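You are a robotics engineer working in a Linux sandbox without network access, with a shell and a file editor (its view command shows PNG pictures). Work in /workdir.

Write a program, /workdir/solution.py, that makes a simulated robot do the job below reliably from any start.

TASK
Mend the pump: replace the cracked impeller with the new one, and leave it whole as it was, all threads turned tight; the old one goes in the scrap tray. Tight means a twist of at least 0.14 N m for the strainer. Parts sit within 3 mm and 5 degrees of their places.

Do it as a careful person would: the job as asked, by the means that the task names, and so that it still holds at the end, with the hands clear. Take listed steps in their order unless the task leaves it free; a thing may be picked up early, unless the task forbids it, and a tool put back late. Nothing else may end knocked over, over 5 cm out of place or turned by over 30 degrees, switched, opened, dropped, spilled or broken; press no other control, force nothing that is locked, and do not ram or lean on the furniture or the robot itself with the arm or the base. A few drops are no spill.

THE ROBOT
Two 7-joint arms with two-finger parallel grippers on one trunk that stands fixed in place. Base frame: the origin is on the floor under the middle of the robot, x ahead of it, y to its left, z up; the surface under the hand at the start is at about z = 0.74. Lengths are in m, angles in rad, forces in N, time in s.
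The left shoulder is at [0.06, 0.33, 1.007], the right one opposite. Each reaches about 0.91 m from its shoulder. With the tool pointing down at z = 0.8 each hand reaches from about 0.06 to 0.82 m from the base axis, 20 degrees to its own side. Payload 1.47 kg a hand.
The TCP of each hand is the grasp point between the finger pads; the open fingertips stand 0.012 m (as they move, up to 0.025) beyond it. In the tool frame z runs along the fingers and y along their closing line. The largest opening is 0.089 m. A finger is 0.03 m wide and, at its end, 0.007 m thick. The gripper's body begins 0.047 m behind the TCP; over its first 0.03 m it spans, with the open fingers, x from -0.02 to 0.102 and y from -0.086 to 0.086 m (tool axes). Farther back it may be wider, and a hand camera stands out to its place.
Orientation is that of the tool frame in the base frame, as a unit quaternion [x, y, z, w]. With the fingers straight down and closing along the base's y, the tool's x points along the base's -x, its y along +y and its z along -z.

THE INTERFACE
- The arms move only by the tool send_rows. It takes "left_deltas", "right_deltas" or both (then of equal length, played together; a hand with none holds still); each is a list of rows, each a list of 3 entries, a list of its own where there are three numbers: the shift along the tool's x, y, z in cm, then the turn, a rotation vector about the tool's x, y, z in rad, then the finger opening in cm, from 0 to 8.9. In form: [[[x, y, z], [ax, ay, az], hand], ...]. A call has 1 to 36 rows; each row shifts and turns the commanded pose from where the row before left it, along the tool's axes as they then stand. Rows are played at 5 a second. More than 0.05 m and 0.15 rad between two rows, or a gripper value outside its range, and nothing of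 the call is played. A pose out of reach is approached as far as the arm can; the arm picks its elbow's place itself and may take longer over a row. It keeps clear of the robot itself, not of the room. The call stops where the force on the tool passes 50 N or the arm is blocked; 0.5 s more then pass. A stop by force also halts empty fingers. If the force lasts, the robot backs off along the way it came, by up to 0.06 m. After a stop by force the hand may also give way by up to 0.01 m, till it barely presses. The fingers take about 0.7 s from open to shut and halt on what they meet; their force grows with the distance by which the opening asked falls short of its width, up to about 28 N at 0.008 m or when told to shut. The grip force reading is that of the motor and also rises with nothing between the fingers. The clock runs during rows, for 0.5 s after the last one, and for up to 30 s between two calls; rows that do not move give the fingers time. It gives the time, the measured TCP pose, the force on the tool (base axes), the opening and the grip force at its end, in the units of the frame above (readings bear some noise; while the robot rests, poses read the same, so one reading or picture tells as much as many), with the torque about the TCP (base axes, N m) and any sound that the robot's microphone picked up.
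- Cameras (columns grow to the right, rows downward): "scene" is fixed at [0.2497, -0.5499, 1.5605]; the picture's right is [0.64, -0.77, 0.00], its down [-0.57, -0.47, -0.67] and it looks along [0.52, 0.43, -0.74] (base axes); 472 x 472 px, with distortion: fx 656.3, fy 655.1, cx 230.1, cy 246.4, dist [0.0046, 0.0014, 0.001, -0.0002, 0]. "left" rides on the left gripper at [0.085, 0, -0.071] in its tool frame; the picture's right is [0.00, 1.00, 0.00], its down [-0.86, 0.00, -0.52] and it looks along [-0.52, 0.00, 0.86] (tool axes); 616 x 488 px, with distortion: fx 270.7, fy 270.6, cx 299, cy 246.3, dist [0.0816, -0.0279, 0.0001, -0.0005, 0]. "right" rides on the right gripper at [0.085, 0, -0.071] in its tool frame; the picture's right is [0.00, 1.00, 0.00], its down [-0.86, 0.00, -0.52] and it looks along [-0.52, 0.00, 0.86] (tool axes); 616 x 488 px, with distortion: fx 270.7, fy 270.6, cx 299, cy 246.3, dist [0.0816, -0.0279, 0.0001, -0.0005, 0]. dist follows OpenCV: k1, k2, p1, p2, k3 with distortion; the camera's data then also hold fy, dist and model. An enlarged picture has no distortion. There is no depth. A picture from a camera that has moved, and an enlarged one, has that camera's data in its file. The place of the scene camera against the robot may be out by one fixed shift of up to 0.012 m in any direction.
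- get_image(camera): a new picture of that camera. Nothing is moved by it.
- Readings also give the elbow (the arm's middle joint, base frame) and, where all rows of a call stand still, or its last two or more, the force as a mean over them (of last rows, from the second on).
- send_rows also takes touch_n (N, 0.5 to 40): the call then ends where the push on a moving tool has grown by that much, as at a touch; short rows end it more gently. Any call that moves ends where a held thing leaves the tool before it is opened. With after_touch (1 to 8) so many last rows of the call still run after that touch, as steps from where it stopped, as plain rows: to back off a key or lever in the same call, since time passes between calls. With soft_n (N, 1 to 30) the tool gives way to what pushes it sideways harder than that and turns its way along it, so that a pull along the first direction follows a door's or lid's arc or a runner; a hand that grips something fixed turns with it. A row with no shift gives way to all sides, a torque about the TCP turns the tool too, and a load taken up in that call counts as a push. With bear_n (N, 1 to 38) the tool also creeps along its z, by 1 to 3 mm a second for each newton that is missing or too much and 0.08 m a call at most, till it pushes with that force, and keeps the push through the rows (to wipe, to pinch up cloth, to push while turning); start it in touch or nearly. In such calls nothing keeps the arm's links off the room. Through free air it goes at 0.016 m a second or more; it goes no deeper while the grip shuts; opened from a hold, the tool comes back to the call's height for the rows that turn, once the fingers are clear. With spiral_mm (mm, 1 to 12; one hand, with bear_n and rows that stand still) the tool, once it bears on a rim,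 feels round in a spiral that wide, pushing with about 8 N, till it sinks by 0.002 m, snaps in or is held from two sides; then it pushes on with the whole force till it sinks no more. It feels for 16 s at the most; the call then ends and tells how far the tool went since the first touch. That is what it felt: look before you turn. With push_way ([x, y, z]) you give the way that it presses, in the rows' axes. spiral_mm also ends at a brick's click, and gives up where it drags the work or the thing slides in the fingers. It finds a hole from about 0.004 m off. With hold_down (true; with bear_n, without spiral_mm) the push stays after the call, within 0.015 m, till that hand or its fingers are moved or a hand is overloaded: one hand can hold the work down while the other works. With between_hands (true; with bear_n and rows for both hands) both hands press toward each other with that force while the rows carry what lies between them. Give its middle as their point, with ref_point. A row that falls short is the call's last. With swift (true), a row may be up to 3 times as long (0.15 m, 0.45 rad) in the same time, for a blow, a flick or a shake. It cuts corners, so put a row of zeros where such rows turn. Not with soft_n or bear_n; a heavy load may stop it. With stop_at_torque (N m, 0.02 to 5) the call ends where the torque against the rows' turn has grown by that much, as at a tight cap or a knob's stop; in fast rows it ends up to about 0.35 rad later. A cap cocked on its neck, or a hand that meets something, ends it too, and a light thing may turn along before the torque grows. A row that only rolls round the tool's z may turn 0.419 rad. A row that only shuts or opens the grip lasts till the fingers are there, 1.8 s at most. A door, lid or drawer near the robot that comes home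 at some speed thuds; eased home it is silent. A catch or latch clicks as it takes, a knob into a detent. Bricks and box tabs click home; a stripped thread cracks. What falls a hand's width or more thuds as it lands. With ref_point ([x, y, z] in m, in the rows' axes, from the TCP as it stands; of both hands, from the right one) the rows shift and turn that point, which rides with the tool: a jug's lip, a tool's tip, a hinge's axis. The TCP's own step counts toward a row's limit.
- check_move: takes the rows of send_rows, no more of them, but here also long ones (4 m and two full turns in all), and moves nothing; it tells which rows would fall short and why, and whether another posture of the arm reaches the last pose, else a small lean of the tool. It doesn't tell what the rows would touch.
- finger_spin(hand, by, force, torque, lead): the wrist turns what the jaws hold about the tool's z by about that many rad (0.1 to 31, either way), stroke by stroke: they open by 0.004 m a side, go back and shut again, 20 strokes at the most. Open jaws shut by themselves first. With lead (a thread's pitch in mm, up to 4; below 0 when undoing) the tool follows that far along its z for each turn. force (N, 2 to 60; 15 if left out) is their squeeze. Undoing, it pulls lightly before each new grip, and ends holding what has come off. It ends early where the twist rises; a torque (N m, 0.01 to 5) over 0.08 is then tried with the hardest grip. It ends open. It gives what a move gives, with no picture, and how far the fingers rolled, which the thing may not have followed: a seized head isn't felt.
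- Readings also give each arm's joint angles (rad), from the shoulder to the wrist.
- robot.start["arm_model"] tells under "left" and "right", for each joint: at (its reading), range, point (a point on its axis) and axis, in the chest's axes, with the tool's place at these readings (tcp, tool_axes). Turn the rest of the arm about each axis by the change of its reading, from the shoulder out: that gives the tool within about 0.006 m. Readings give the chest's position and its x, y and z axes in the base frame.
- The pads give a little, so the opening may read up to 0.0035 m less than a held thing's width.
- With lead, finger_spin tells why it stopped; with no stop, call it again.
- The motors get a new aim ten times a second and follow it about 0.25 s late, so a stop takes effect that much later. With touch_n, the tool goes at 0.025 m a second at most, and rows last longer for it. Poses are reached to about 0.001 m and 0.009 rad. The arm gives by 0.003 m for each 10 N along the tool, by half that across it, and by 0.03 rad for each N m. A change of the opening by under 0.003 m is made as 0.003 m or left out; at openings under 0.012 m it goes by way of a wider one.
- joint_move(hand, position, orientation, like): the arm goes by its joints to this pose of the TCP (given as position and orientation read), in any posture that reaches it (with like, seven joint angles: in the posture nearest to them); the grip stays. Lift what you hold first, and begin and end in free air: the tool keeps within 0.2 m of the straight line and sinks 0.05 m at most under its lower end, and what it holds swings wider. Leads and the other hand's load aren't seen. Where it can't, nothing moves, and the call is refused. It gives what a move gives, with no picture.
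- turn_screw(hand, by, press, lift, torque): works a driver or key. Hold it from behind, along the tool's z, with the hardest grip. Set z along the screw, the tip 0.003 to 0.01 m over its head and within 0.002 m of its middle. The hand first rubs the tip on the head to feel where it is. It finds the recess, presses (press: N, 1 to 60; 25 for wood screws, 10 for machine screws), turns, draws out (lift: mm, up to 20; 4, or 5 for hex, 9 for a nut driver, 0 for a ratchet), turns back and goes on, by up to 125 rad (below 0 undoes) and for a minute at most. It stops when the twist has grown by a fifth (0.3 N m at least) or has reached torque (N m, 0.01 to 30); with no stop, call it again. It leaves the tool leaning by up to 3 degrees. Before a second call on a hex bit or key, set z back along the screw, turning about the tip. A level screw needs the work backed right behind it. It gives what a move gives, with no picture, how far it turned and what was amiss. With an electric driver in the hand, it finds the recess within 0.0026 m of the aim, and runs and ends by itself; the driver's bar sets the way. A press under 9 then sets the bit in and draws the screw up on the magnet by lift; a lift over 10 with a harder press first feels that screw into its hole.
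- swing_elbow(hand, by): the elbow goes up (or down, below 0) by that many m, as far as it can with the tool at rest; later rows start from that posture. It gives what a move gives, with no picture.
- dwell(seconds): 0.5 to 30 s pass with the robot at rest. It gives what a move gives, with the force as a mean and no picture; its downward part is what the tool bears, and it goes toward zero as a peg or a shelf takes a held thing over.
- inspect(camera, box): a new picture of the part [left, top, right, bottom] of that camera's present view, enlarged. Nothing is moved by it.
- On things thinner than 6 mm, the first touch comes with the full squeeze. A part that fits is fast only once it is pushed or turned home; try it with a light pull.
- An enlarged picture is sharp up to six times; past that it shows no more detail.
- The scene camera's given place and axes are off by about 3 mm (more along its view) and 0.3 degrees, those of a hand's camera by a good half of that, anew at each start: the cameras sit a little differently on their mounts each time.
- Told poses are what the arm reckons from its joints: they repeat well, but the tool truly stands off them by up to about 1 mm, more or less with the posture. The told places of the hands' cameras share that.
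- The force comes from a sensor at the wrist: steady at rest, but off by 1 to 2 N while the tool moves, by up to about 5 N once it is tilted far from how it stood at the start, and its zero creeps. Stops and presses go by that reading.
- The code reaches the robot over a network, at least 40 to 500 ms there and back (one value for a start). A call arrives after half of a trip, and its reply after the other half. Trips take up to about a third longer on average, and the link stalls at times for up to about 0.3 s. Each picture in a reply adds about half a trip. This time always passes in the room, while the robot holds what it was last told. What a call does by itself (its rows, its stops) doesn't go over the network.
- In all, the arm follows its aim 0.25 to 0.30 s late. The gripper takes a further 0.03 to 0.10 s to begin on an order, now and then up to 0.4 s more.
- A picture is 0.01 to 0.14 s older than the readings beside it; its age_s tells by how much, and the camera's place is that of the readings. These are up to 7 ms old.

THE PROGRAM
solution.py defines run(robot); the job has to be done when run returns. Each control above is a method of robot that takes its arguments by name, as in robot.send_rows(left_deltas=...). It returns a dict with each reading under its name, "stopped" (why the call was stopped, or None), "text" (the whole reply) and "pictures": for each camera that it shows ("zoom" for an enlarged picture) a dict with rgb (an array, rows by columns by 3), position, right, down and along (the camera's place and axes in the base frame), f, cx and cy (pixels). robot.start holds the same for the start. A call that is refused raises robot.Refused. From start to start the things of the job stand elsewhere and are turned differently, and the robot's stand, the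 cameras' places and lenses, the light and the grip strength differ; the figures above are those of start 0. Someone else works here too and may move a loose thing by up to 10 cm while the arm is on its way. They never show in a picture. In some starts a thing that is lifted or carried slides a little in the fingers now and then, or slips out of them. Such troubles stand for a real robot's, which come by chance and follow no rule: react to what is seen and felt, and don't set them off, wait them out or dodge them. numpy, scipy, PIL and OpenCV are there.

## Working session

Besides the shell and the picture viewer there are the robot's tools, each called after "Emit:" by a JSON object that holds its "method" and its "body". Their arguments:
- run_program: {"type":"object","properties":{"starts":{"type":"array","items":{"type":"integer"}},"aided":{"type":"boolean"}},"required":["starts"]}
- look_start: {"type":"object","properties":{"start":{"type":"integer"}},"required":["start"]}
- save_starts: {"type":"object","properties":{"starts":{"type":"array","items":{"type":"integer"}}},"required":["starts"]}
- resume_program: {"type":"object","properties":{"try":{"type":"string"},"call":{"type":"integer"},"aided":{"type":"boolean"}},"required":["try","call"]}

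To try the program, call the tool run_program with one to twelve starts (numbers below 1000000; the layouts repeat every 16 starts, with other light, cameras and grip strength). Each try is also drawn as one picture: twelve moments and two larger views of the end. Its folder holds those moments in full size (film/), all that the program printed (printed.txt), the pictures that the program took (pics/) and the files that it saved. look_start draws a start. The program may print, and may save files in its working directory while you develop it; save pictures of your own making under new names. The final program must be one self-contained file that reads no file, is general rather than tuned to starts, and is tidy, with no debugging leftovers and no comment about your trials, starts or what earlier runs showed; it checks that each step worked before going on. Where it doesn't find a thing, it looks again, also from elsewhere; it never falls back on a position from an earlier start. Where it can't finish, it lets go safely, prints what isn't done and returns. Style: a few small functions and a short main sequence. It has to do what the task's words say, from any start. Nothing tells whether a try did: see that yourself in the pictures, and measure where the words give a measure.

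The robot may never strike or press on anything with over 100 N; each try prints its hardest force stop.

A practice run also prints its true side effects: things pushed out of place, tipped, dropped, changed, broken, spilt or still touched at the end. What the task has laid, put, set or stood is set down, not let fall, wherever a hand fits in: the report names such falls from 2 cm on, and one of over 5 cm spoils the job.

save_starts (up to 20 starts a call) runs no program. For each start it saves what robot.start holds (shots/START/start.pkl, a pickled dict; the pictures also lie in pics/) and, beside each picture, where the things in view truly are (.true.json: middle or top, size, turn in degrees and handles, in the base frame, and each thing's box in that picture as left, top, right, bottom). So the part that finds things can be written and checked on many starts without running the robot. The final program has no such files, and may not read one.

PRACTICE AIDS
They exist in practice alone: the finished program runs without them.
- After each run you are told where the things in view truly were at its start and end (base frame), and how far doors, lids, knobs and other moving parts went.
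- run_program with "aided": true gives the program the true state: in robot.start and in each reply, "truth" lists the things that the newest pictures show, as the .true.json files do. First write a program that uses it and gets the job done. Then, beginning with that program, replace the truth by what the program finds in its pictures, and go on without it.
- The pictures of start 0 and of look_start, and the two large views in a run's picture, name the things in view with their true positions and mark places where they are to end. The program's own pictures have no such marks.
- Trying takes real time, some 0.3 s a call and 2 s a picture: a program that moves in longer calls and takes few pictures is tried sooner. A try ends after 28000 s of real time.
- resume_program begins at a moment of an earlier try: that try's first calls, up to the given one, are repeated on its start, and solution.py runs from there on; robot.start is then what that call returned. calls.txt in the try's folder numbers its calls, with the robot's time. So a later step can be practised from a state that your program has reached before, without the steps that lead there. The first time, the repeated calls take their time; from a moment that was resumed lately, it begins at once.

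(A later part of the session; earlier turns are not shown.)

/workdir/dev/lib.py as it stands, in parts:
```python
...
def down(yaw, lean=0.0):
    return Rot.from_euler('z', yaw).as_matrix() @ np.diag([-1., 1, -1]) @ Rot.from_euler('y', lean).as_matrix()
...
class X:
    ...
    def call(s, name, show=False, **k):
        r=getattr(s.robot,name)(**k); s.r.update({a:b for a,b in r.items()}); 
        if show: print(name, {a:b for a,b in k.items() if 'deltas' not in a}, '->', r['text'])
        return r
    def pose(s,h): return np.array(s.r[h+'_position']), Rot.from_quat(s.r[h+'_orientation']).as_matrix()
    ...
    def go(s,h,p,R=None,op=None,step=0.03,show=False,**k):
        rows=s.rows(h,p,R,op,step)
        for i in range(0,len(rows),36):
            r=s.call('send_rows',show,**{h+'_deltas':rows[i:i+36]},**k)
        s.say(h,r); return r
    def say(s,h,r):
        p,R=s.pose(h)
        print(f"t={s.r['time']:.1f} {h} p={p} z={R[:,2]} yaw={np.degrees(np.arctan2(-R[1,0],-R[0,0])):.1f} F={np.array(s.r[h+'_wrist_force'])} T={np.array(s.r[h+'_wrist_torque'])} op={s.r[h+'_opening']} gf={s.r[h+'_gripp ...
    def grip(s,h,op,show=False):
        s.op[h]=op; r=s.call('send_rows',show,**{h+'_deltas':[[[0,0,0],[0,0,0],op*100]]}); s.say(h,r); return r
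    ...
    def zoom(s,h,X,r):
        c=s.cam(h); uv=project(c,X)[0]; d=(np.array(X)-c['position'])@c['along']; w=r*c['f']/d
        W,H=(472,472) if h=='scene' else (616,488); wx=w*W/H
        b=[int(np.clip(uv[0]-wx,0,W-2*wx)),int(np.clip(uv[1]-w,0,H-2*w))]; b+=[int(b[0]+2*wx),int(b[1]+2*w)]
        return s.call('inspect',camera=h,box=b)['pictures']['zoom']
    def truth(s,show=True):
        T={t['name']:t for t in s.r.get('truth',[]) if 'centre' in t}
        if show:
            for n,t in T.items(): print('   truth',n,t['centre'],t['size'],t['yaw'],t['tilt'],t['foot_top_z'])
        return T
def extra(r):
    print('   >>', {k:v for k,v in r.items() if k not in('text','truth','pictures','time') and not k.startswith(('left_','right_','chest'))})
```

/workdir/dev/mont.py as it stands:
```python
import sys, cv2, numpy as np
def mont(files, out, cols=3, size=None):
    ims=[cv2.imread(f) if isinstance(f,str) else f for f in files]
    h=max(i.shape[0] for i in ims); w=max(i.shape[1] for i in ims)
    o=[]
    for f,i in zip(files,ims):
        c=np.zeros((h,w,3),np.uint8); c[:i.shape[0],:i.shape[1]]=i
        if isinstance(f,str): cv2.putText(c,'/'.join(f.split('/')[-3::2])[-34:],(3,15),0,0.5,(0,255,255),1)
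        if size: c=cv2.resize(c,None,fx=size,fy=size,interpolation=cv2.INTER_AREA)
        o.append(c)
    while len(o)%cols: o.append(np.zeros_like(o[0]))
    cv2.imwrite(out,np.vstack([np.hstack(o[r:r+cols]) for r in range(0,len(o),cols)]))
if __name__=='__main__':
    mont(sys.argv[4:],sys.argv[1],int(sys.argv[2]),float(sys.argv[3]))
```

```bash
cd /workdir; grep '^t=' runs/005_start7/printed.txt | head -18 | cut -c1-190; ls runs/005_start7/pics/*.png; tail -3 runs/005_start7/calls.txt;  python3 dev/mont.py dev/m.png 3 1 $(ls runs/005_start7/pics/*zoom.png)
```

```text
t=135.8 left p=[0.4503 0.1501 0.955 ] z=[ 0.    -0.004 -1.   ] yaw=-0.0 F=[-0.1 -0.2 -0.1] T=[ 0.03 -0.01 -0.01] op=0.0583 gf=28.3 q7=-2.707 stop=None
t=137.8 left p=[0.4497 0.1506 0.7999] z=[-0.     0.008 -1.   ] yaw=0.1 F=[-0.4  0.1  0.1] T=[-0.01 -0.05 -0.01] op=0.0583 gf=27.7 q7=-2.707 stop=None
t=139.8 left p=[0.4504 0.1507 0.7827] z=[ 0.002 -0.006 -1.   ] yaw=0.1 F=[-0.2  0.   0.1] T=[ 0.02 -0.02 -0.02] op=0.0583 gf=27.6 q7=-2.751 stop=stopped in row 7 (left hand): the force on th
t=141.1 left p=[0.4505 0.1507 0.7827] z=[ 0.002 -0.006 -1.   ] yaw=0.1 F=[-0.3  0.   0.4] T=[ 0.02 -0.03 -0.01] op=0.0888 gf=0.0 q7=-2.751 stop=None
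t=142.5 left p=[0.4494 0.1497 0.86  ] z=[ 0.    -0.002 -1.   ] yaw=-0.0 F=[ 0.1 -0.1  0.4] T=[ 0.01  0.02 -0.01] op=0.0888 gf=0.1 q7=-2.714 stop=None
t=144.3 left p=[0.4499 0.149  0.9611] z=[ 0.002  0.008 -1.   ] yaw=-0.0 F=[-0.3  0.   0.4] T=[ 0.   -0.03 -0.02] op=0.0888 gf=0.1 q7=-2.69 stop=None
t=146.8 left p=[0.6203 0.059  0.959 ] z=[-0.004 -0.002 -1.   ] yaw=-0.0 F=[-0.3 -0.1  0.6] T=[ 0.   -0.03 -0.01] op=0.0888 gf=0.0 q7=-2.73 stop=None
t=151.1 left p=[0.6191 0.0607 0.885 ] z=[-0.004 -0.002 -1.   ] yaw=-0.0 F=[-0.2  0.1  0.8] T=[-0.01 -0.03 -0.01] op=0.0699 gf=0.1 q7=-2.73 stop=None
t=152.4 left p=[0.62   0.0601 0.8853] z=[-0.004 -0.002 -1.   ] yaw=-0.0 F=[-0.1  0.   0.7] T=[-0.01 -0.03 -0.02] op=0.0483 gf=28.0 q7=-2.73 stop=None
t=153.7 left p=[0.6197 0.0604 0.8861] z=[ 0.008  0.002 -1.   ] yaw=-0.0 F=[-0.3  0.1  0.4] T=[-0.01 -0.04 -0.02] op=0.0483 gf=28.5 q7=-2.724 stop=None
t=154.6 left p=[0.62   0.0604 0.8896] z=[-0.004 -0.002 -1.   ] yaw=-0.0 F=[-0.3  0.   0.4] T=[-0.01 -0.04 -0.01] op=0.0483 gf=28.4 q7=-2.73 stop=None
t=155.5 left p=[0.6203 0.0591 0.8904] z=[-0.004 -0.002 -1.   ] yaw=-0.0 F=[-0.3  0.   0.3] T=[ 0.   -0.03  0.  ] op=0.0483 gf=28.1 q7=-2.728 stop=None
t=156.5 left p=[0.6201 0.0609 0.8937] z=[ 0.     0.006 -1.   ] yaw=-0.0 F=[-0.4 -0.2  0.2] T=[ 0.03 -0.06 -0.02] op=0.0483 gf=28.1 q7=-2.723 stop=None
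t=157.5 left p=[0.6193 0.0598 0.8945] z=[ 0.006 -0.004 -1.   ] yaw=0.0 F=[-0.1 -0.8  0.3] T=[ 0.09  0.01 -0.02] op=0.0483 gf=27.4 q7=-2.726 stop=None
t=160.1 left p=[0.6206 0.0595 0.9351] z=[-0.004 -0.002 -1.   ] yaw=-0.0 F=[-0.3 -0.2  0.2] T=[ 0.01 -0.04 -0.02] op=0.0483 gf=27.7 q7=-2.721 stop=None
t=162.3 left p=[0.449  0.0313 0.9342] z=[ 0.002  0.004 -1.   ] yaw=-0.0 F=[-0.2 -0.1  0.3] T=[ 0.02 -0.01 -0.01] op=0.0483 gf=27.8 q7=-2.48 stop=None
t=164.2 left p=[0.4512 0.0294 0.7807] z=[ 0.002 -0.004 -1.   ] yaw=0.1 F=[-0.1  0.   0.3] T=[-0.01 -0.01 -0.02] op=0.0483 gf=27.8 q7=-2.503 stop=None
t=166.3 left p=[0.4502 0.0304 0.7633] z=[ 0.    -0.002 -1.   ] yaw=0.1 F=[-0.5  0.1  1.1] T=[ 0.02 -0.02 -0.01] op=0.0483 gf=28.4 q7=-2.503 stop=stopped in row 7 (left hand): the force on th
runs/005_start7/pics/028_scene.png
runs/005_start7/pics/037_left.png
runs/005_start7/pics/040_zoom.png
runs/005_start7/pics/041_zoom.png
runs/005_start7/pics/045_zoom.png
runs/005_start7/pics/053_left.png
runs/005_start7/pics/060_zoom.png
runs/005_start7/pics/063_zoom.png
runs/005_start7/pics/065_zoom.png
49 172.7 s send_rows
50 172.9 s inspect
51 173.2 s inspect
```

View /workdir/dev/m.png

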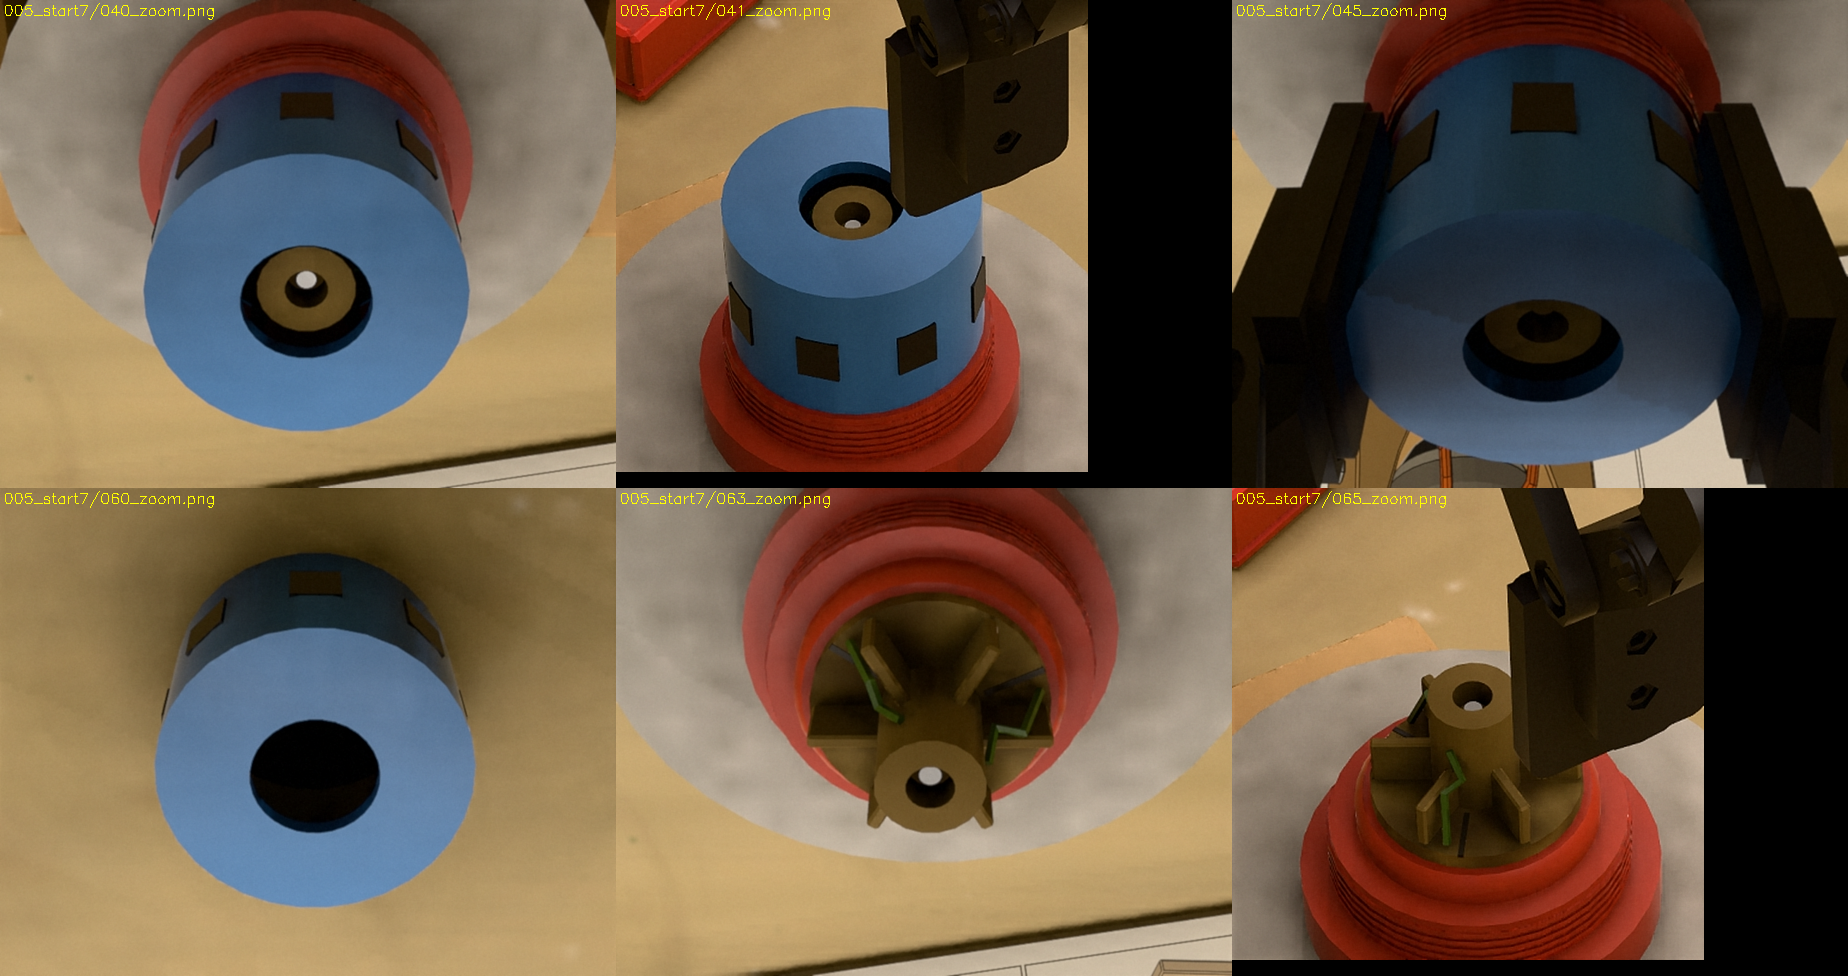

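```bash
cd /workdir; cat > dev/e4.py <<'EOF'
def run(robot):
    x=X(robot); P=np.array([0.62,0.06,0.88]); h='left'
    R=down(np.radians(0))
    x.go(h,[0.45,-0.08,0.94],R); x.go(h,[0.45,-0.08,0.78],R)
    for op in (0.089,0.07,0.058,0.048,0.036,0.025,0.014):
        x.go(h,[0.45,-0.08,0.772],R,op=op); x.grip(h,op)
        x.go(h,[0.45,-0.08,0.745],R,touch_n=2,step=0.001)
    x.go(h,[0.45,-0.08,0.95],R,op=0.03)
    x.go(h,[0.62,0.06,0.95],R)
    x.go(h,[0.62,0.06,0.92],R)
    x.zoom(h,[0.62,0.06,0.885],0.03)
    x.go(h,[0.62,0.06,0.895],R,touch_n=2,step=0.001)
    x.zoom('scene',[0.62,0.06,0.88],0.04)
    p,_=x.pose(h)
    x.go(h,[0.62,0.06,p[2]+0.002],R)
    x.grip(h,0.0)
    x.zoom(h,[0.62,0.06,0.885],0.03)
    for i in range(4):
        x.go(h,[0.62,0.06,p[2]+0.002+0.002*(i+1)],R)
    x.go(h,[0.62,0.06,0.945],R,step=0.005)
    x.zoom(h,[0.62,0.06,0.895],0.045); x.truth()
    x.zoom('scene',[0.62,0.06,0.89],0.045)
    x.go(h,[0.676,0.309,0.945],R)
    x.go(h,[0.676,0.309,0.80],R)
    x.go(h,[0.676,0.309,0.77],R,touch_n=2,step=0.002)
    x.grip(h,0.03)
    x.go(h,[0.676,0.309,0.85],R)
    x.zoom(h,[0.676,0.309,0.75],0.06); x.truth()
    x.go(h,[0.676,0.309,0.94],R,op=0.089)
    x.go(h,[0.62,0.06,0.93],R)
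    x.zoom(h,[0.62,0.06,0.875],0.035)
    x.zoom('scene',[0.62,0.06,0.88],0.04)
EOF
cat dev/lib.py dev/e4.py > solution.py
```

```text
(no output)
```

Emit:
{"method": "resume_program", "body": {"try": "005_start7", "call": 51, "aided": true}}

```text
start 7: the program ran to its end; ended at 253 s after 52 calls; force stops 0; side effects: none; picture: runs/006_start7/film.png
truly, at the start (base frame, m): new impeller middle [0.594, -0.135, 0.751], turned -106.0 degrees; pump cover middle [0.62, 0.06, 0.878], turned -90.0 degrees; strainer middle [0.62, 0.06, 0.883], turned -90.0 degrees; scrap tray top [0.676, 0.309, 0.744], turned -67.0 degrees; call insert middle [0.315, 0.22, 0.771], turned -86.0 degrees
truly, at the end (base frame, m): new impeller middle [0.594, -0.135, 0.751], turned -106.0 degrees; pump cover middle [0.45, 0.03, 0.756], turned -90.0 degrees; strainer middle [0.451, 0.15, 0.772], turned 90.0 degrees; cracked impeller middle [0.675, 0.309, 0.755], turned -90.0 degrees; scrap tray top [0.676, 0.309, 0.744], turned -67.0 degrees; leaflet middle [0.892, 0.042, 0.873], turned -79.0 degrees; scrap tray middle [0.676, 0.309, 0.751], turned -67.0 degrees; call insert middle [0.315, 0.22, 0.771], turned -86.0 degrees; mouthpiece middle [0.6, -0.34, 0.754], turned -90.0 degrees
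q7=-2.349 stop=None
   truth new impeller [0.594, -0.135, 0.751] [0.036, 0.034, 0.023] -106.0 0 [0.74, 0.763]
   truth pump cover [0.45, 0.03, 0.756] [0.049, 0.046, 0.033] -90.0 0 [0.74, 0.773]
   truth strainer [0.451, 0.15, 0.772] [0.058, 0.057, 0.065] 90.0 0 [0.74, 0.805]
   truth cracked impeller [0.62, 0.06, 0.919] [0.036, 0.034, 0.023] -90.0 1 [0.907, 0.93]
   truth leaflet [0.892, 0.042, 0.873] [0.42, 0.193, 0.265] -79.0 0 [0.74, 1.005]
   truth scrap tray [0.676, 0.309, 0.751] [0.11, 0.09, 0.022] -67.0 0 [0.74, 0.762]
   truth call insert [0.315, 0.22, 0.771] [0.034, 0.032, 0.063] -86.0 0 [0.74, 0.803]
   truth mouthpiece [0.6, -0.34, 0.754] [0.034, 0.032, 0.028] -90.0 0 [0.74, 0.768]
t=240.1 left p=[0.6752 0.3102 0.9452] z=[ 0.002 -0.002 -1.   ] yaw=0.0 F=[-0.3  0.   0.4] T=[ 0.   -0.04  0.  ] op=0.0149 gf=28.4 q7=-2.763 stop=None
t=241.8 left p=[0.6756 0.3081 0.7995] z=[-0.002 -0.    -1.   ] yaw=0.1 F=[-0.3  0.   0.3] T=[ 0.   -0.04 -0.01] op=0.0149 gf=28.5 q7=-2.67 stop=None
t=244.5 left p=[0.6757 0.3092 0.7831] z=[-0.004 -0.002 -1.   ] yaw=0.1 F=[-0.1 -0.1  0.5] T=[ 0.   -0.03 -0.01] op=0.0149 gf=27.6 q7=-2.665 stop=stopped in row 10 (left hand): the force on the tool changed by as much as was asked; the commanded pose now lies on the row's line, as far along as the tool got
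t=245.7 left p=[0.6756 0.3092 0.7831] z=[-0.004 -0.002 -1.   ] yaw=0.1 F=[-0.3 -0.1  0.1] T=[ 0.02 -0.03 -0.01] op=0.03 gf=0.1 q7=-2.665 stop=None
t=247.0 left p=[0.6754 0.3095 0.8496] z=[ 0.006  0.006 -1.   ] yaw=0.1 F=[-0.2  0.   0.1] T=[ 0.   -0.03  0.  ] op=0.03 gf=0.1 q7=-2.7 stop=None
   truth new impeller [0.594, -0.135, 0.751] [0.036, 0.034, 0.023] -106.0 0 [0.74, 0.763]
   truth pump cover [0.45, 0.03, 0.756] [0.049, 0.046, 0.033] -90.0 0 [0.74, 0.773]
   truth strainer [0.451, 0.15, 0.772] [0.058, 0.057, 0.065] 90.0 0 [0.74, 0.805]
   truth cracked impeller [0.675, 0.309, 0.755] [0.036, 0.034, 0.023] -90.0 0 [0.744, 0.767]
   truth scrap tray [0.676, 0.309, 0.751] [0.11, 0.09, 0.022] -67.0 0 [0.74, 0.762]
   truth leaflet [0.892, 0.042, 0.873] [0.42, 0.193, 0.265] -79.0 0 [0.74, 1.005]
   truth call insert [0.315, 0.22, 0.771] [0.034, 0.032, 0.063] -86.0 0 [0.74, 0.803]
t=248.9 left p=[0.6766 0.3091 0.9401] z=[-0.008 -0.006 -1.   ] yaw=-0.3 F=[-0.1  0.1 -0.4] T=[ 0.   -0.02 -0.01] op=0.0888 gf=0.1 q7=-2.773 stop=None
t=251.7 left p=[0.6206 0.059  0.9293] z=[ 0.004  0.002 -1.   ] yaw=0.3 F=[-0.7 -0.3  0.1] T=[ 0.03 -0.11 -0.02] op=0.0888 gf=0.0 q7=-2.335 stop=None
```

```bash
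cd /workdir; d=$(ls -d runs/* | tail -1); grep -E '^t=|cracked' $d/printed.txt | cut -c1-165 | sed 's/z=\[[^]]*\]//; s/T=\[[^]]*\]//'; tail -1 $d/calls.txt;  python3 dev/mont.py dev/m.png 4 0.8 $(ls $d/pics/*zoom.png)
```

```text
t=176.7 left p=[ 0.4501 -0.0804  0.9394]  yaw=-0.1 F=[-0.3 -0.3  0.4]  op=0.0883 gf=0.1 q7=-2.049 stop=None
t=178.8 left p=[ 0.4505 -0.0795  0.7795]  yaw=-0.0 F=[-0.2  0.   0.3]  op=0.0883 gf=0.0 q7=-1.923 stop=None
t=179.7 left p=[ 0.4504 -0.0805  0.7724]  yaw=0.0 F=[-0.3 -0.1  0.2]  op=0.0883 gf=0.0 q7=-1.916 stop=None
t=180.7 left p=[ 0.4502 -0.0804  0.7725]  yaw=0.0 F=[-0.4 -0.1  0.2]  op=0.0883 gf=0.1 q7=-1.916 stop=None
t=186.0 left p=[ 0.4506 -0.0802  0.7524]  yaw=-0.0 F=[-0.3  0.2  1.2]  op=0.0888 gf=0.7 q7=-1.901 stop=stopped in row 23 (left ha
t=187.5 left p=[ 0.4499 -0.0798  0.7718]  yaw=-0.0 F=[-0.2  0.1  0.1]  op=0.0697 gf=0.0 q7=-1.916 stop=None
t=188.5 left p=[ 0.4499 -0.0798  0.7718]  yaw=-0.0 F=[-0.2  0.   0.2]  op=0.0697 gf=0.0 q7=-1.916 stop=None
t=192.3 left p=[ 0.4503 -0.0799  0.7588]  yaw=-0.0 F=[-0.2 -0.1  0.7]  op=0.0697 gf=0.2 q7=-1.906 stop=stopped in row 15 (left ha
t=193.2 left p=[ 0.4497 -0.0796  0.7721]  yaw=-0.0 F=[-0.1  0.3  0.8]  op=0.0575 gf=0.0 q7=-1.916 stop=None
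t=194.2 left p=[ 0.4497 -0.0798  0.7722]  yaw=-0.0 F=[-0.3  0.   0.2]  op=0.0575 gf=0.0 q7=-1.916 stop=None
t=197.3 left p=[ 0.4502 -0.0797  0.7614]  yaw=-0.0 F=[-0.2 -0.1  0.7]  op=0.0575 gf=0.1 q7=-1.909 stop=stopped in row 12 (left ha
t=198.9 left p=[ 0.4495 -0.0806  0.7715]  yaw=-0.0 F=[-0.2 -0.1  0.3]  op=0.0475 gf=0.1 q7=-1.916 stop=None
t=199.8 left p=[ 0.4495 -0.0806  0.7715]  yaw=-0.0 F=[-0.2 -0.1  0.2]  op=0.0475 gf=0.0 q7=-1.916 stop=None
t=202.8 left p=[ 0.4497 -0.0804  0.7631]  yaw=-0.0 F=[-0.5  0.2  0.9]  op=0.0481 gf=1.0 q7=-1.909 stop=stopped in row 11 (left ha
t=204.2 left p=[ 0.4496 -0.0806  0.7719]  yaw=-0.0 F=[-0.2  0.   0.3]  op=0.0356 gf=0.1 q7=-1.916 stop=None
t=205.2 left p=[ 0.4496 -0.0806  0.7719]  yaw=-0.0 F=[-0.2  0.1  0.3]  op=0.0356 gf=0.0 q7=-1.916 stop=None
t=207.9 left p=[ 0.45   -0.0804  0.7644]  yaw=-0.0 F=[-0.2 -0.2  0.8]  op=0.0356 gf=0.1 q7=-1.913 stop=stopped in row 10 (left ha
t=208.8 left p=[ 0.4494 -0.0799  0.7719]  yaw=-0.0 F=[-0.3 -0.1  0.1]  op=0.0248 gf=0.0 q7=-1.918 stop=None
t=209.8 left p=[ 0.4496 -0.08    0.7717]  yaw=-0.0 F=[-0.3 -0.1  0.1]  op=0.0248 gf=0.0 q7=-1.918 stop=None
t=212.3 left p=[ 0.4501 -0.08    0.765 ]  yaw=-0.0 F=[-0.4  0.   0.6]  op=0.0248 gf=0.1 q7=-1.913 stop=stopped in row 9 (left han
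t=213.2 left p=[ 0.4495 -0.0794  0.7717]  yaw=-0.0 F=[-0.3  0.1  0.3]  op=0.0135 gf=0.1 q7=-1.918 stop=None
t=214.2 left p=[ 0.4495 -0.0796  0.7719]  yaw=-0.0 F=[-0.3  0.   0.3]  op=0.0135 gf=0.1 q7=-1.918 stop=None
t=216.6 left p=[ 0.4498 -0.0795  0.7651]  yaw=-0.0 F=[-0.5  0.   0.6]  op=0.0135 gf=0.1 q7=-1.913 stop=stopped in row 9 (left han
t=219.1 left p=[ 0.4485 -0.0799  0.9498]  yaw=0.3 F=[0.1 0.1 0. ]  op=0.0297 gf=0.0 q7=-1.95 stop=None
t=221.5 left p=[0.6202 0.0587 0.9507]  yaw=-0.3 F=[-0.5 -0.4  0.5]  op=0.0297 gf=0.1 q7=-2.347 stop=None
t=222.6 left p=[0.6208 0.0607 0.9196]  yaw=0.2 F=[-0.4  0.   0.4]  op=0.0297 gf=0.0 q7=-2.321 stop=None
t=227.5 left p=[0.6204 0.0605 0.9048]  yaw=0.2 F=[-0.5  0.   0.7]  op=0.03 gf=0.1 q7=-2.314 stop=stopped in row 19 (left
t=229.0 left p=[0.6205 0.0603 0.9067]  yaw=-0.5 F=[-0.3 -0.1  0.3]  op=0.0297 gf=0.0 q7=-2.328 stop=None
t=230.1 left p=[0.6206 0.0602 0.9071]  yaw=-0.3 F=[-0.4 -0.2  1. ]  op=0.0149 gf=27.5 q7=-2.327 stop=None
t=231.4 left p=[0.62   0.06   0.9081]  yaw=0.2 F=[ 0.3 -0.3  0.1]  op=0.0149 gf=27.9 q7=-2.313 stop=None
t=232.4 left p=[0.62   0.06   0.9112]  yaw=0.2 F=[ 0.   0.1 -0.2]  op=0.0149 gf=28.3 q7=-2.32 stop=None
t=233.3 left p=[0.6197 0.06   0.9124]  yaw=-0.3 F=[-0.4 -0.2  0.1]  op=0.0149 gf=28.4 q7=-2.327 stop=None
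t=234.4 left p=[0.62   0.0599 0.9144]  yaw=0.1 F=[-0.3  0.2  0.1]  op=0.0149 gf=27.9 q7=-2.323 stop=None
t=236.6 left p=[0.6199 0.0594 0.9455]  yaw=-0.3 F=[-0.6  0.  -0.3]  op=0.0149 gf=28.2 q7=-2.349 stop=None
   truth cracked impeller [0.62, 0.06, 0.919] [0.036, 0.034, 0.023] -90.0 1 [0.907, 0.93]
t=240.1 left p=[0.6752 0.3102 0.9452]  yaw=0.0 F=[-0.3  0.   0.4]  op=0.0149 gf=28.4 q7=-2.763 stop=None
t=241.8 left p=[0.6756 0.3081 0.7995]  yaw=0.1 F=[-0.3  0.   0.3]  op=0.0149 gf=28.5 q7=-2.67 stop=None
t=244.5 left p=[0.6757 0.3092 0.7831]  yaw=0.1 F=[-0.1 -0.1  0.5]  op=0.0149 gf=27.6 q7=-2.665 stop=stopped in row 10 (l
t=245.7 left p=[0.6756 0.3092 0.7831]  yaw=0.1 F=[-0.3 -0.1  0.1]  op=0.03 gf=0.1 q7=-2.665 stop=None
t=247.0 left p=[0.6754 0.3095 0.8496]  yaw=0.1 F=[-0.2  0.   0.1]  op=0.03 gf=0.1 q7=-2.7 stop=None
   truth cracked impeller [0.675, 0.309, 0.755] [0.036, 0.034, 0.023] -90.0 0 [0.744, 0.767]
t=248.9 left p=[0.6766 0.3091 0.9401]  yaw=-0.3 F=[-0.1  0.1 -0.4]  op=0.0888 gf=0.1 q7=-2.773 stop=None
t=251.7 left p=[0.6206 0.059  0.9293]  yaw=0.3 F=[-0.7 -0.3  0.1]  op=0.0888 gf=0.0 q7=-2.335 stop=None
103 252.4 s inspect
```

View /workdir/dev/m.png

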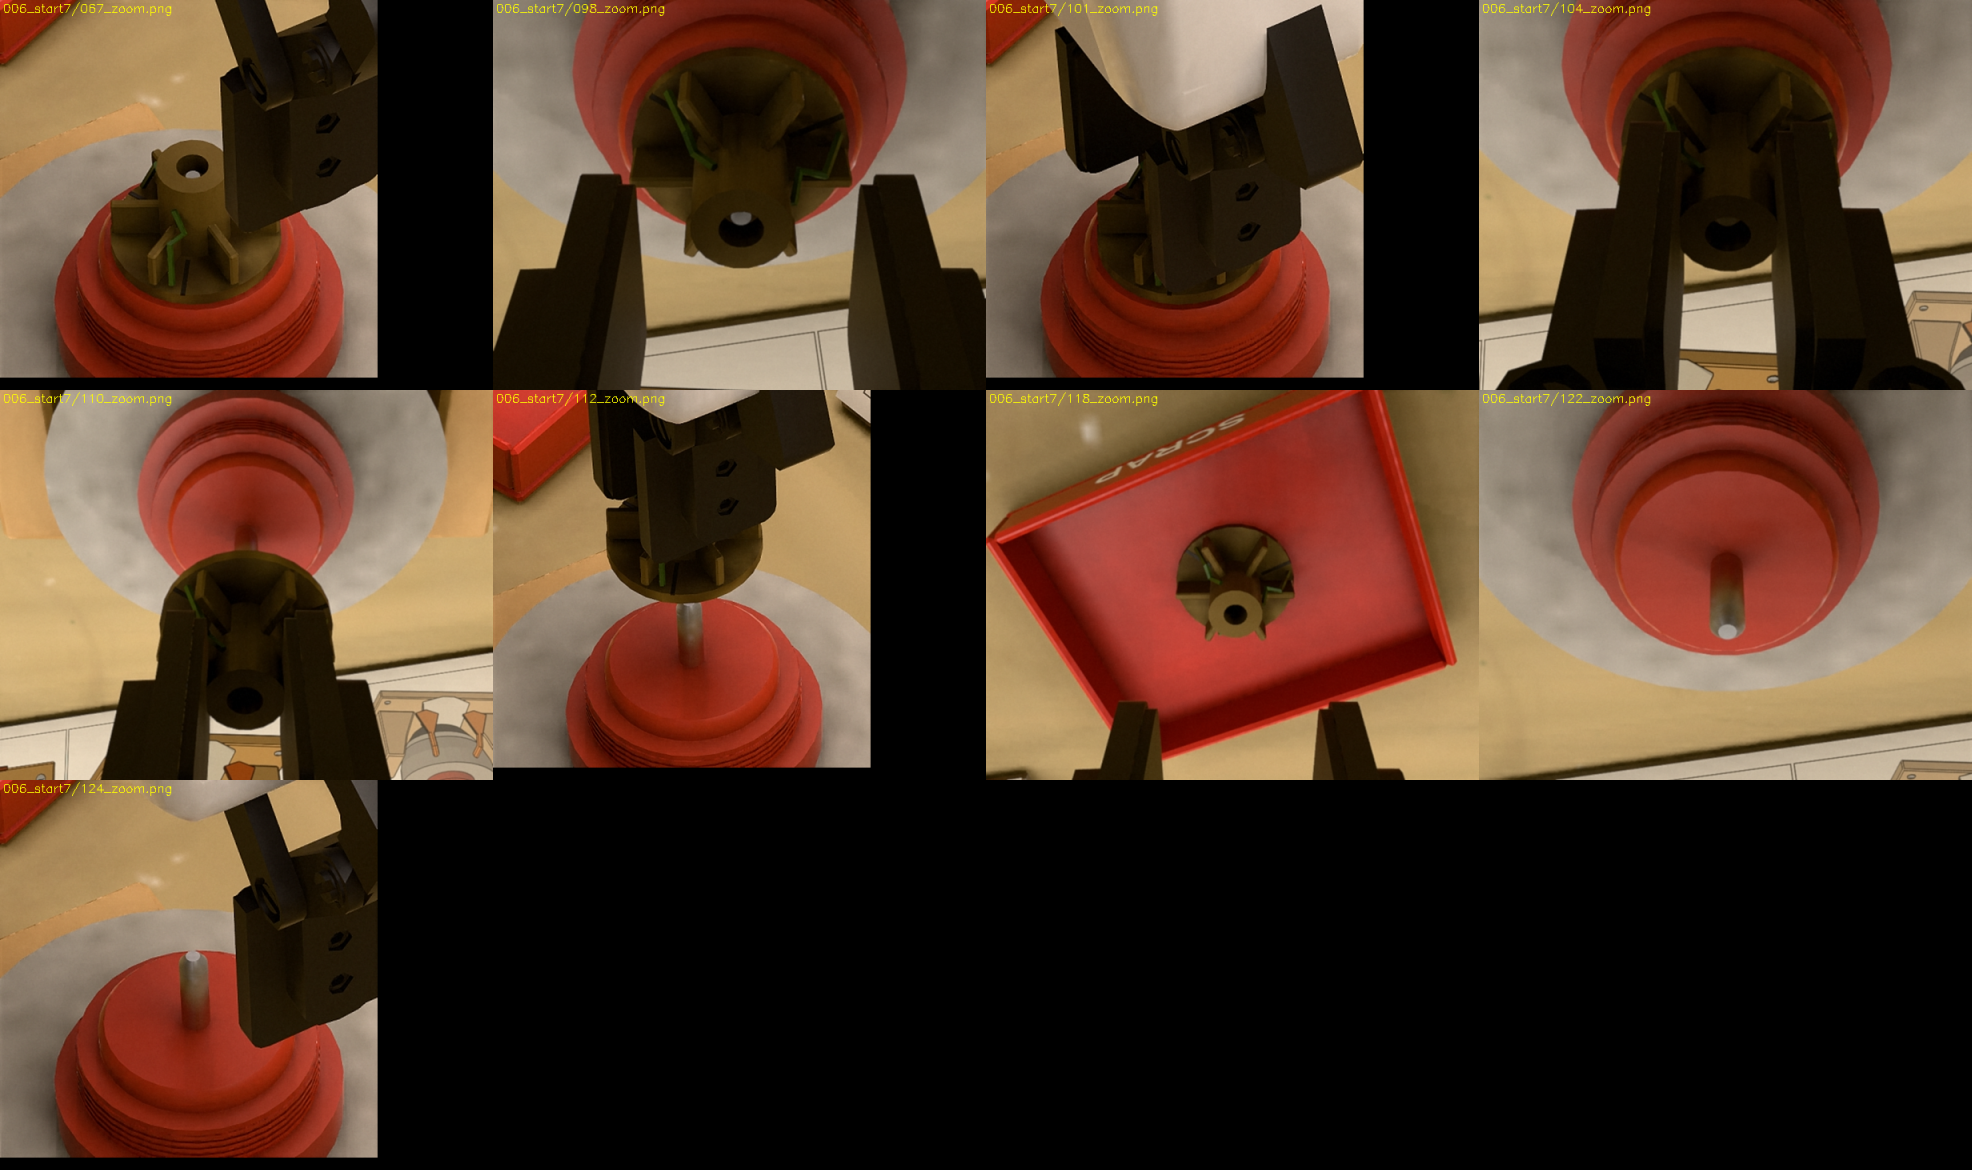

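```bash
cd /workdir; cat > dev/e5.py <<'EOF'
def run(robot):
    x=X(robot); P=np.array([0.62,0.06,0.88]); h='left'
    R=down(np.radians(0))
    x.go(h,[0.62,0.06,0.95],R); x.go(h,[0.52,-0.08,0.93],R,op=0.03)
    x.go(h,[0.594,-0.135,0.82],R)
    x.zoom(h,[0.594,-0.135,0.755],0.03)
    x.go(h,[0.594,-0.135,0.779],R,touch_n=3)
    x.grip(h,0.0)
    x.go(h,[0.594,-0.135,0.80],R)
    x.go(h,[0.52,-0.08,0.94],R)
    x.go(h,[0.62,0.06,0.935],R)
    x.zoom(h,[0.62,0.06,0.90],0.035); x.truth()
    x.go(h,[0.62,0.06,0.90],R,touch_n=3,step=0.002)
    x.zoom(h,[0.62,0.06,0.88],0.035); x.truth()
    x.grip(h,0.03); x.go(h,[0.62,0.06,0.94],R)
    x.zoom(h,[0.62,0.06,0.88],0.035); x.truth()
    x.go(h,[0.45,0.03,0.94],R,op=0.07); x.go(h,[0.45,0.03,0.81],R); x.go(h,[0.45,0.03,0.775],R,touch_n=3); x.grip(h,0.03)
    x.go(h,[0.45,0.03,0.94],R); x.go(h,[0.62,0.06,0.94],R)
    x.zoom(h,[0.62,0.06,0.90],0.045); x.truth()
    x.go(h,[0.62,0.06,0.89],R,touch_n=3,step=0.002)
    x.grip(h,0.07); x.go(h,[0.62,0.06,0.95],R)
    x.zoom(h,[0.62,0.06,0.88],0.04); x.truth()
    x.go(h,[0.451,0.15,0.94],R,op=0.08); x.go(h,[0.451,0.15,0.85],R);  x.zoom(h,[0.451,0.15,0.78],0.05)
    x.go(h,[0.451,0.15,0.785],R,touch_n=3); x.grip(h,0.03)
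    x.go(h,[0.451,0.15,0.95],R); x.go(h,[0.62,0.06,0.95],R)
    x.zoom(h,[0.62,0.06,0.91],0.05); x.truth()
    x.go(h,[0.62,0.06,0.89],R,touch_n=3,step=0.002)
    x.zoom('scene',[0.62,0.06,0.88],0.05); x.truth()
    for i in range(3):
        r=x.call('finger_spin',False,hand=h,by=12.0,lead=2.0,force=20,torque=0.22); x.say(h,r); extra(r)
        x.call('get_image',camera=h); print(x.truth(False).get('strainer'))
        if r['stopped']: break
    x.zoom('scene',[0.62,0.06,0.88],0.05)
EOF
cat dev/lib.py dev/e5.py > solution.py
```

```text
(no output)
```

Emit:
{"method": "resume_program", "body": {"try": "006_start7", "call": 103, "aided": true}}

```text
start 7: the program ran to its end; ended at 407 s after 43 calls; force stops 0; side effects: none; picture: runs/007_start7/film.png
truly, at the start (base frame, m): new impeller middle [0.594, -0.135, 0.751], turned -106.0 degrees; pump cover middle [0.62, 0.06, 0.878], turned -90.0 degrees; strainer middle [0.62, 0.06, 0.883], turned -90.0 degrees; scrap tray top [0.676, 0.309, 0.744], turned -67.0 degrees; call insert middle [0.315, 0.22, 0.771], turned -86.0 degrees
truly, at the end (base frame, m): pump cover middle [0.62, 0.06, 0.878], turned -90.0 degrees; strainer middle [0.62, 0.06, 0.883], turned 67.0 degrees; cracked impeller middle [0.675, 0.309, 0.755], turned -90.0 degrees; scrap tray top [0.676, 0.309, 0.744], turned -67.0 degrees; leaflet middle [0.892, 0.042, 0.873], turned -79.0 degrees; scrap tray middle [0.676, 0.309, 0.751], turned -67.0 degrees; call insert middle [0.315, 0.22, 0.771], turned -86.0 degrees; mouthpiece middle [0.6, -0.34, 0.754], turned -90.0 degrees
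q7=-2.375 stop=None
   truth new impeller [0.62, 0.06, 0.879] [0.036, 0.034, 0.023] -110.0 0 [0.868, 0.891]
   truth pump cover [0.62, 0.06, 0.878] [0.049, 0.046, 0.033] -90.0 0 [0.862, 0.895]
   truth strainer [0.621, 0.06, 0.937] [0.058, 0.057, 0.065] 90.0 1 [0.904, 0.97]
   truth cracked impeller [0.675, 0.309, 0.755] [0.036, 0.034, 0.023] -90.0 0 [0.744, 0.767]
   truth leaflet [0.892, 0.042, 0.873] [0.42, 0.193, 0.265] -79.0 0 [0.74, 1.005]
   truth scrap tray [0.676, 0.309, 0.751] [0.11, 0.09, 0.022] -67.0 0 [0.74, 0.762]
   truth call insert [0.315, 0.22, 0.771] [0.034, 0.032, 0.063] -86.0 0 [0.74, 0.803]
   truth mouthpiece [0.6, -0.34, 0.754] [0.034, 0.032, 0.028] -90.0 0 [0.74, 0.768]
t=312.9 left p=[0.6207 0.0603 0.9062] z=[ 0.002  0.004 -1.   ] yaw=0.2 F=[-0.4 -0.1  0.3] T=[-0.01 -0.06 -0.01] op=0.0583 gf=27.7 q7=-2.346 stop=stopped in row 24 (left hand): the force on the tool changed by as much as was asked; the commanded pose now lies on the row's line, as far along as the tool got
   truth new impeller [0.62, 0.06, 0.879] [0.036, 0.034, 0.023] -110.0 0 [0.868, 0.891]
   truth pump cover [0.62, 0.06, 0.878] [0.049, 0.046, 0.033] -90.0 0 [0.862, 0.895]
   truth strainer [0.621, 0.06, 0.895] [0.058, 0.057, 0.065] 91.0 0 [0.862, 0.928]
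   truth cracked impeller [0.675, 0.309, 0.755] [0.036, 0.034, 0.023] -90.0 0 [0.744, 0.767]
   truth leaflet [0.892, 0.042, 0.873] [0.42, 0.193, 0.265] -79.0 0 [0.74, 1.005]
   truth scrap tray [0.676, 0.309, 0.751] [0.11, 0.09, 0.022] -67.0 0 [0.74, 0.762]
   truth call insert [0.315, 0.22, 0.771] [0.034, 0.032, 0.063] -86.0 0 [0.74, 0.803]
   truth mouthpiece [0.6, -0.34, 0.754] [0.034, 0.032, 0.028] -90.0 0 [0.74, 0.768]
t=361.9 left p=[0.62   0.0604 0.9042] z=[ 0.0011 -0.0038 -1.    ] yaw=32.4 F=[-0.4  0.3 -0.2] T=[-0.05 -0.05 -0.01] op=0.0724 gf=0.1 q7=-1.916 stop=None
   >> {'stopped': None, 'fingers rolled': 12.008, 'strokes': 5}
{'name': 'strainer', 'centre': [0.62, 0.06, 0.885], 'size': [0.058, 0.057, 0.065], 'yaw': 124.0, 'tilt': 0, 'foot_top_z': [0.852, 0.917]}
t=405.8 left p=[0.6205 0.0599 0.904 ] z=[-0.0058 -0.0129 -0.9999] yaw=147.8 F=[-0.4  0.2 -0.2] T=[-0.04 -0.05 -0.02] op=0.0729 gf=0.0 q7=-0.058 stop=the twist at the wrist rose to the torque asked for
   >> {'stopped': 'the twist at the wrist rose to the torque asked for', 'fingers rolled': 7.191, 'strokes': 5}
{'name': 'strainer', 'centre': [0.62, 0.06, 0.883], 'size': [0.058, 0.057, 0.065], 'yaw': 67.0, 'tilt': 0, 'foot_top_z': [0.85, 0.915]}
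```

```bash
cd /workdir; d=$(ls -d runs/* | tail -1); grep -E '^t=|>>|^\{|new imp' $d/printed.txt | cut -c1-175 | sed 's/z=\[[^]]*\]//' | head -60; tail -1 $d/calls.txt;  python3 dev/mont.py dev/m.png 4 0.8 $(ls $d/pics/*zoom.png)
```

```text
t=253.5 left p=[0.6201 0.0606 0.9492]  yaw=-0.1 F=[-0.6 -0.1 -0.1] T=[ 0.02 -0.1  -0.02] op=0.0888 gf=0.1 q7=-2.356 stop=None
t=255.6 left p=[ 0.5194 -0.0807  0.932 ]  yaw=-0.0 F=[-0.5  0.   0.3] T=[ 0.   -0.07  0.  ] op=0.0297 gf=0.1 q7=-2.056 stop=None
t=258.1 left p=[ 0.5945 -0.1332  0.8196]  yaw=-0.1 F=[-0.3  0.   0.3] T=[ 0.01 -0.04 -0.02] op=0.0297 gf=0.1 q7=-2.187 stop=None
t=260.8 left p=[ 0.5941 -0.1356  0.7783]  yaw=-0.1 F=[-0.5 -0.2  0.4] T=[ 0.03 -0.06 -0.01] op=0.0297 gf=0.1 q7=-2.176 stop=None
t=262.7 left p=[ 0.5942 -0.1359  0.7796]  yaw=-0.1 F=[-0.6 -0.1  2.3] T=[ 0.08 -0.04 -0.01] op=0.0143 gf=27.6 q7=-2.176 stop=None
t=263.8 left p=[ 0.5939 -0.1345  0.7989]  yaw=0.5 F=[-0.2 -0.3  0.6] T=[ 0.05 -0.03 -0.01] op=0.0143 gf=27.8 q7=-2.162 stop=None
t=265.9 left p=[ 0.5206 -0.0796  0.94  ]  yaw=-0.1 F=[-0.2  0.1 -0.1] T=[-0.02 -0.03 -0.01] op=0.0143 gf=28.1 q7=-2.068 stop=None
t=268.0 left p=[0.6206 0.0599 0.9346]  yaw=-0.1 F=[-0.5  0.2  0.3] T=[-0.02 -0.09 -0.02] op=0.0143 gf=27.6 q7=-2.344 stop=None
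   truth new impeller [0.621, 0.06, 0.907] [0.036, 0.034, 0.023] -107.0 1 [0.895, 0.918]
t=270.4 left p=[0.6206 0.06   0.9259]  yaw=-0.1 F=[-0.5 -0.1  0.2] T=[ 0.03 -0.05 -0.01] op=0.0143 gf=27.9 q7=-2.34 stop=stopped in row 7 (left hand): 
   truth new impeller [0.621, 0.06, 0.898] [0.036, 0.034, 0.023] -107.0 1 [0.886, 0.91]
t=271.9 left p=[0.6206 0.06   0.9258]  yaw=-0.1 F=[-0.5  0.   0. ] T=[ 0.01 -0.07 -0.01] op=0.0297 gf=0.0 q7=-2.34 stop=None
t=272.9 left p=[0.6201 0.0596 0.9402]  yaw=-0.1 F=[-0.7 -0.1 -0.1] T=[ 0.03 -0.09 -0.02] op=0.0297 gf=0.0 q7=-2.347 stop=None
   truth new impeller [0.62, 0.06, 0.879] [0.036, 0.034, 0.023] -110.0 0 [0.868, 0.891]
t=275.2 left p=[0.45   0.0295 0.9394]  yaw=0.3 F=[-0.5 -0.5 -0.4] T=[ 0.07 -0.06 -0.02] op=0.0697 gf=0.1 q7=-2.173 stop=None
t=277.1 left p=[0.4499 0.0296 0.8093]  yaw=-0.1 F=[-0.3 -0.1  0.2] T=[ 0.01 -0.05 -0.01] op=0.0697 gf=0.1 q7=-2.014 stop=None
t=279.2 left p=[0.45   0.0301 0.7753]  yaw=-0.1 F=[-0.5  0.   0.1] T=[ 0.01 -0.08  0.  ] op=0.0697 gf=0.0 q7=-1.969 stop=None
t=280.6 left p=[0.45   0.0301 0.7754]  yaw=-0.1 F=[-0.5  0.1  0.2] T=[ 0.01 -0.06  0.  ] op=0.0483 gf=27.8 q7=-1.969 stop=None
t=282.5 left p=[0.4489 0.0297 0.9388]  yaw=0.3 F=[-0.4  0.2 -0.2] T=[-0.02 -0.04 -0.01] op=0.0483 gf=27.8 q7=-2.173 stop=None
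t=284.5 left p=[0.6207 0.0592 0.94  ]  yaw=-0.3 F=[-0.2 -0.1  0. ] T=[ 0.01 -0.02 -0.01] op=0.0483 gf=27.3 q7=-2.358 stop=None
   truth new impeller [0.62, 0.06, 0.879] [0.036, 0.034, 0.023] -110.0 0 [0.868, 0.891]
t=290.0 left p=[0.6206 0.0596 0.9021]  yaw=-0.2 F=[-0.8  0.3  0.2] T=[ 0.03 -0.04  0.  ] op=0.0483 gf=28.3 q7=-2.335 stop=stopped in row 23 (left hand)
t=291.1 left p=[0.6207 0.0595 0.9023]  yaw=-0.2 F=[-0.6  0.   0. ] T=[ 0.   -0.07  0.  ] op=0.0697 gf=0.1 q7=-2.335 stop=None
t=292.4 left p=[0.6195 0.0593 0.9507]  yaw=0.2 F=[-0.5  0.   0. ] T=[-0.01 -0.06 -0.01] op=0.0697 gf=0.0 q7=-2.358 stop=None
   truth new impeller [0.62, 0.06, 0.879] [0.036, 0.034, 0.023] -110.0 0 [0.868, 0.891]
t=295.7 left p=[0.4518 0.1498 0.9408]  yaw=-0.2 F=[-0.5 -0.1  0.1] T=[ 0.02 -0.06 -0.01] op=0.0797 gf=0.1 q7=-2.44 stop=None
t=298.0 left p=[0.4514 0.1503 0.8501]  yaw=0.2 F=[-0.4  0.1  0.1] T=[-0.01 -0.05 -0.01] op=0.0797 gf=0.0 q7=-2.454 stop=None
t=301.7 left p=[0.4511 0.15   0.7844]  yaw=0.2 F=[-0.5 -0.1  0.1] T=[ 0.01 -0.07 -0.01] op=0.0797 gf=0.1 q7=-2.276 stop=None
t=303.0 left p=[0.4509 0.1502 0.7842]  yaw=-0.2 F=[-0.4 -0.1  0. ] T=[ 0.02 -0.05 -0.01] op=0.0583 gf=27.9 q7=-2.281 stop=None
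t=304.9 left p=[0.4496 0.1497 0.9507]  yaw=0.2 F=[-0.4 -0.1 -0.2] T=[ 0.01 -0.05 -0.01] op=0.0583 gf=27.7 q7=-2.409 stop=None
t=307.1 left p=[0.6206 0.0604 0.9488]  yaw=-0.2 F=[-0.4 -0.2  0.1] T=[ 0.02 -0.05 -0.01] op=0.0583 gf=27.7 q7=-2.375 stop=None
   truth new impeller [0.62, 0.06, 0.879] [0.036, 0.034, 0.023] -110.0 0 [0.868, 0.891]
t=312.9 left p=[0.6207 0.0603 0.9062]  yaw=0.2 F=[-0.4 -0.1  0.3] T=[-0.01 -0.06 -0.01] op=0.0583 gf=27.7 q7=-2.346 stop=stopped in row 24 (left hand):
   truth new impeller [0.62, 0.06, 0.879] [0.036, 0.034, 0.023] -110.0 0 [0.868, 0.891]
t=361.9 left p=[0.62   0.0604 0.9042]  yaw=32.4 F=[-0.4  0.3 -0.2] T=[-0.05 -0.05 -0.01] op=0.0724 gf=0.1 q7=-1.916 stop=None
   >> {'stopped': None, 'fingers rolled': 12.008, 'strokes': 5}
{'name': 'strainer', 'centre': [0.62, 0.06, 0.885], 'size': [0.058, 0.057, 0.065], 'yaw': 124.0, 'tilt': 0, 'foot_top_z': [0.852, 0.917]}
t=405.8 left p=[0.6205 0.0599 0.904 ]  yaw=147.8 F=[-0.4  0.2 -0.2] T=[-0.04 -0.05 -0.02] op=0.0729 gf=0.0 q7=-0.058 stop=the twist at the wrist ros
   >> {'stopped': 'the twist at the wrist rose to the torque asked for', 'fingers rolled': 7.191, 'strokes': 5}
{'name': 'strainer', 'centre': [0.62, 0.06, 0.883], 'size': [0.058, 0.057, 0.065], 'yaw': 67.0, 'tilt': 0, 'foot_top_z': [0.85, 0.915]}
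146 406.6 s inspect
```

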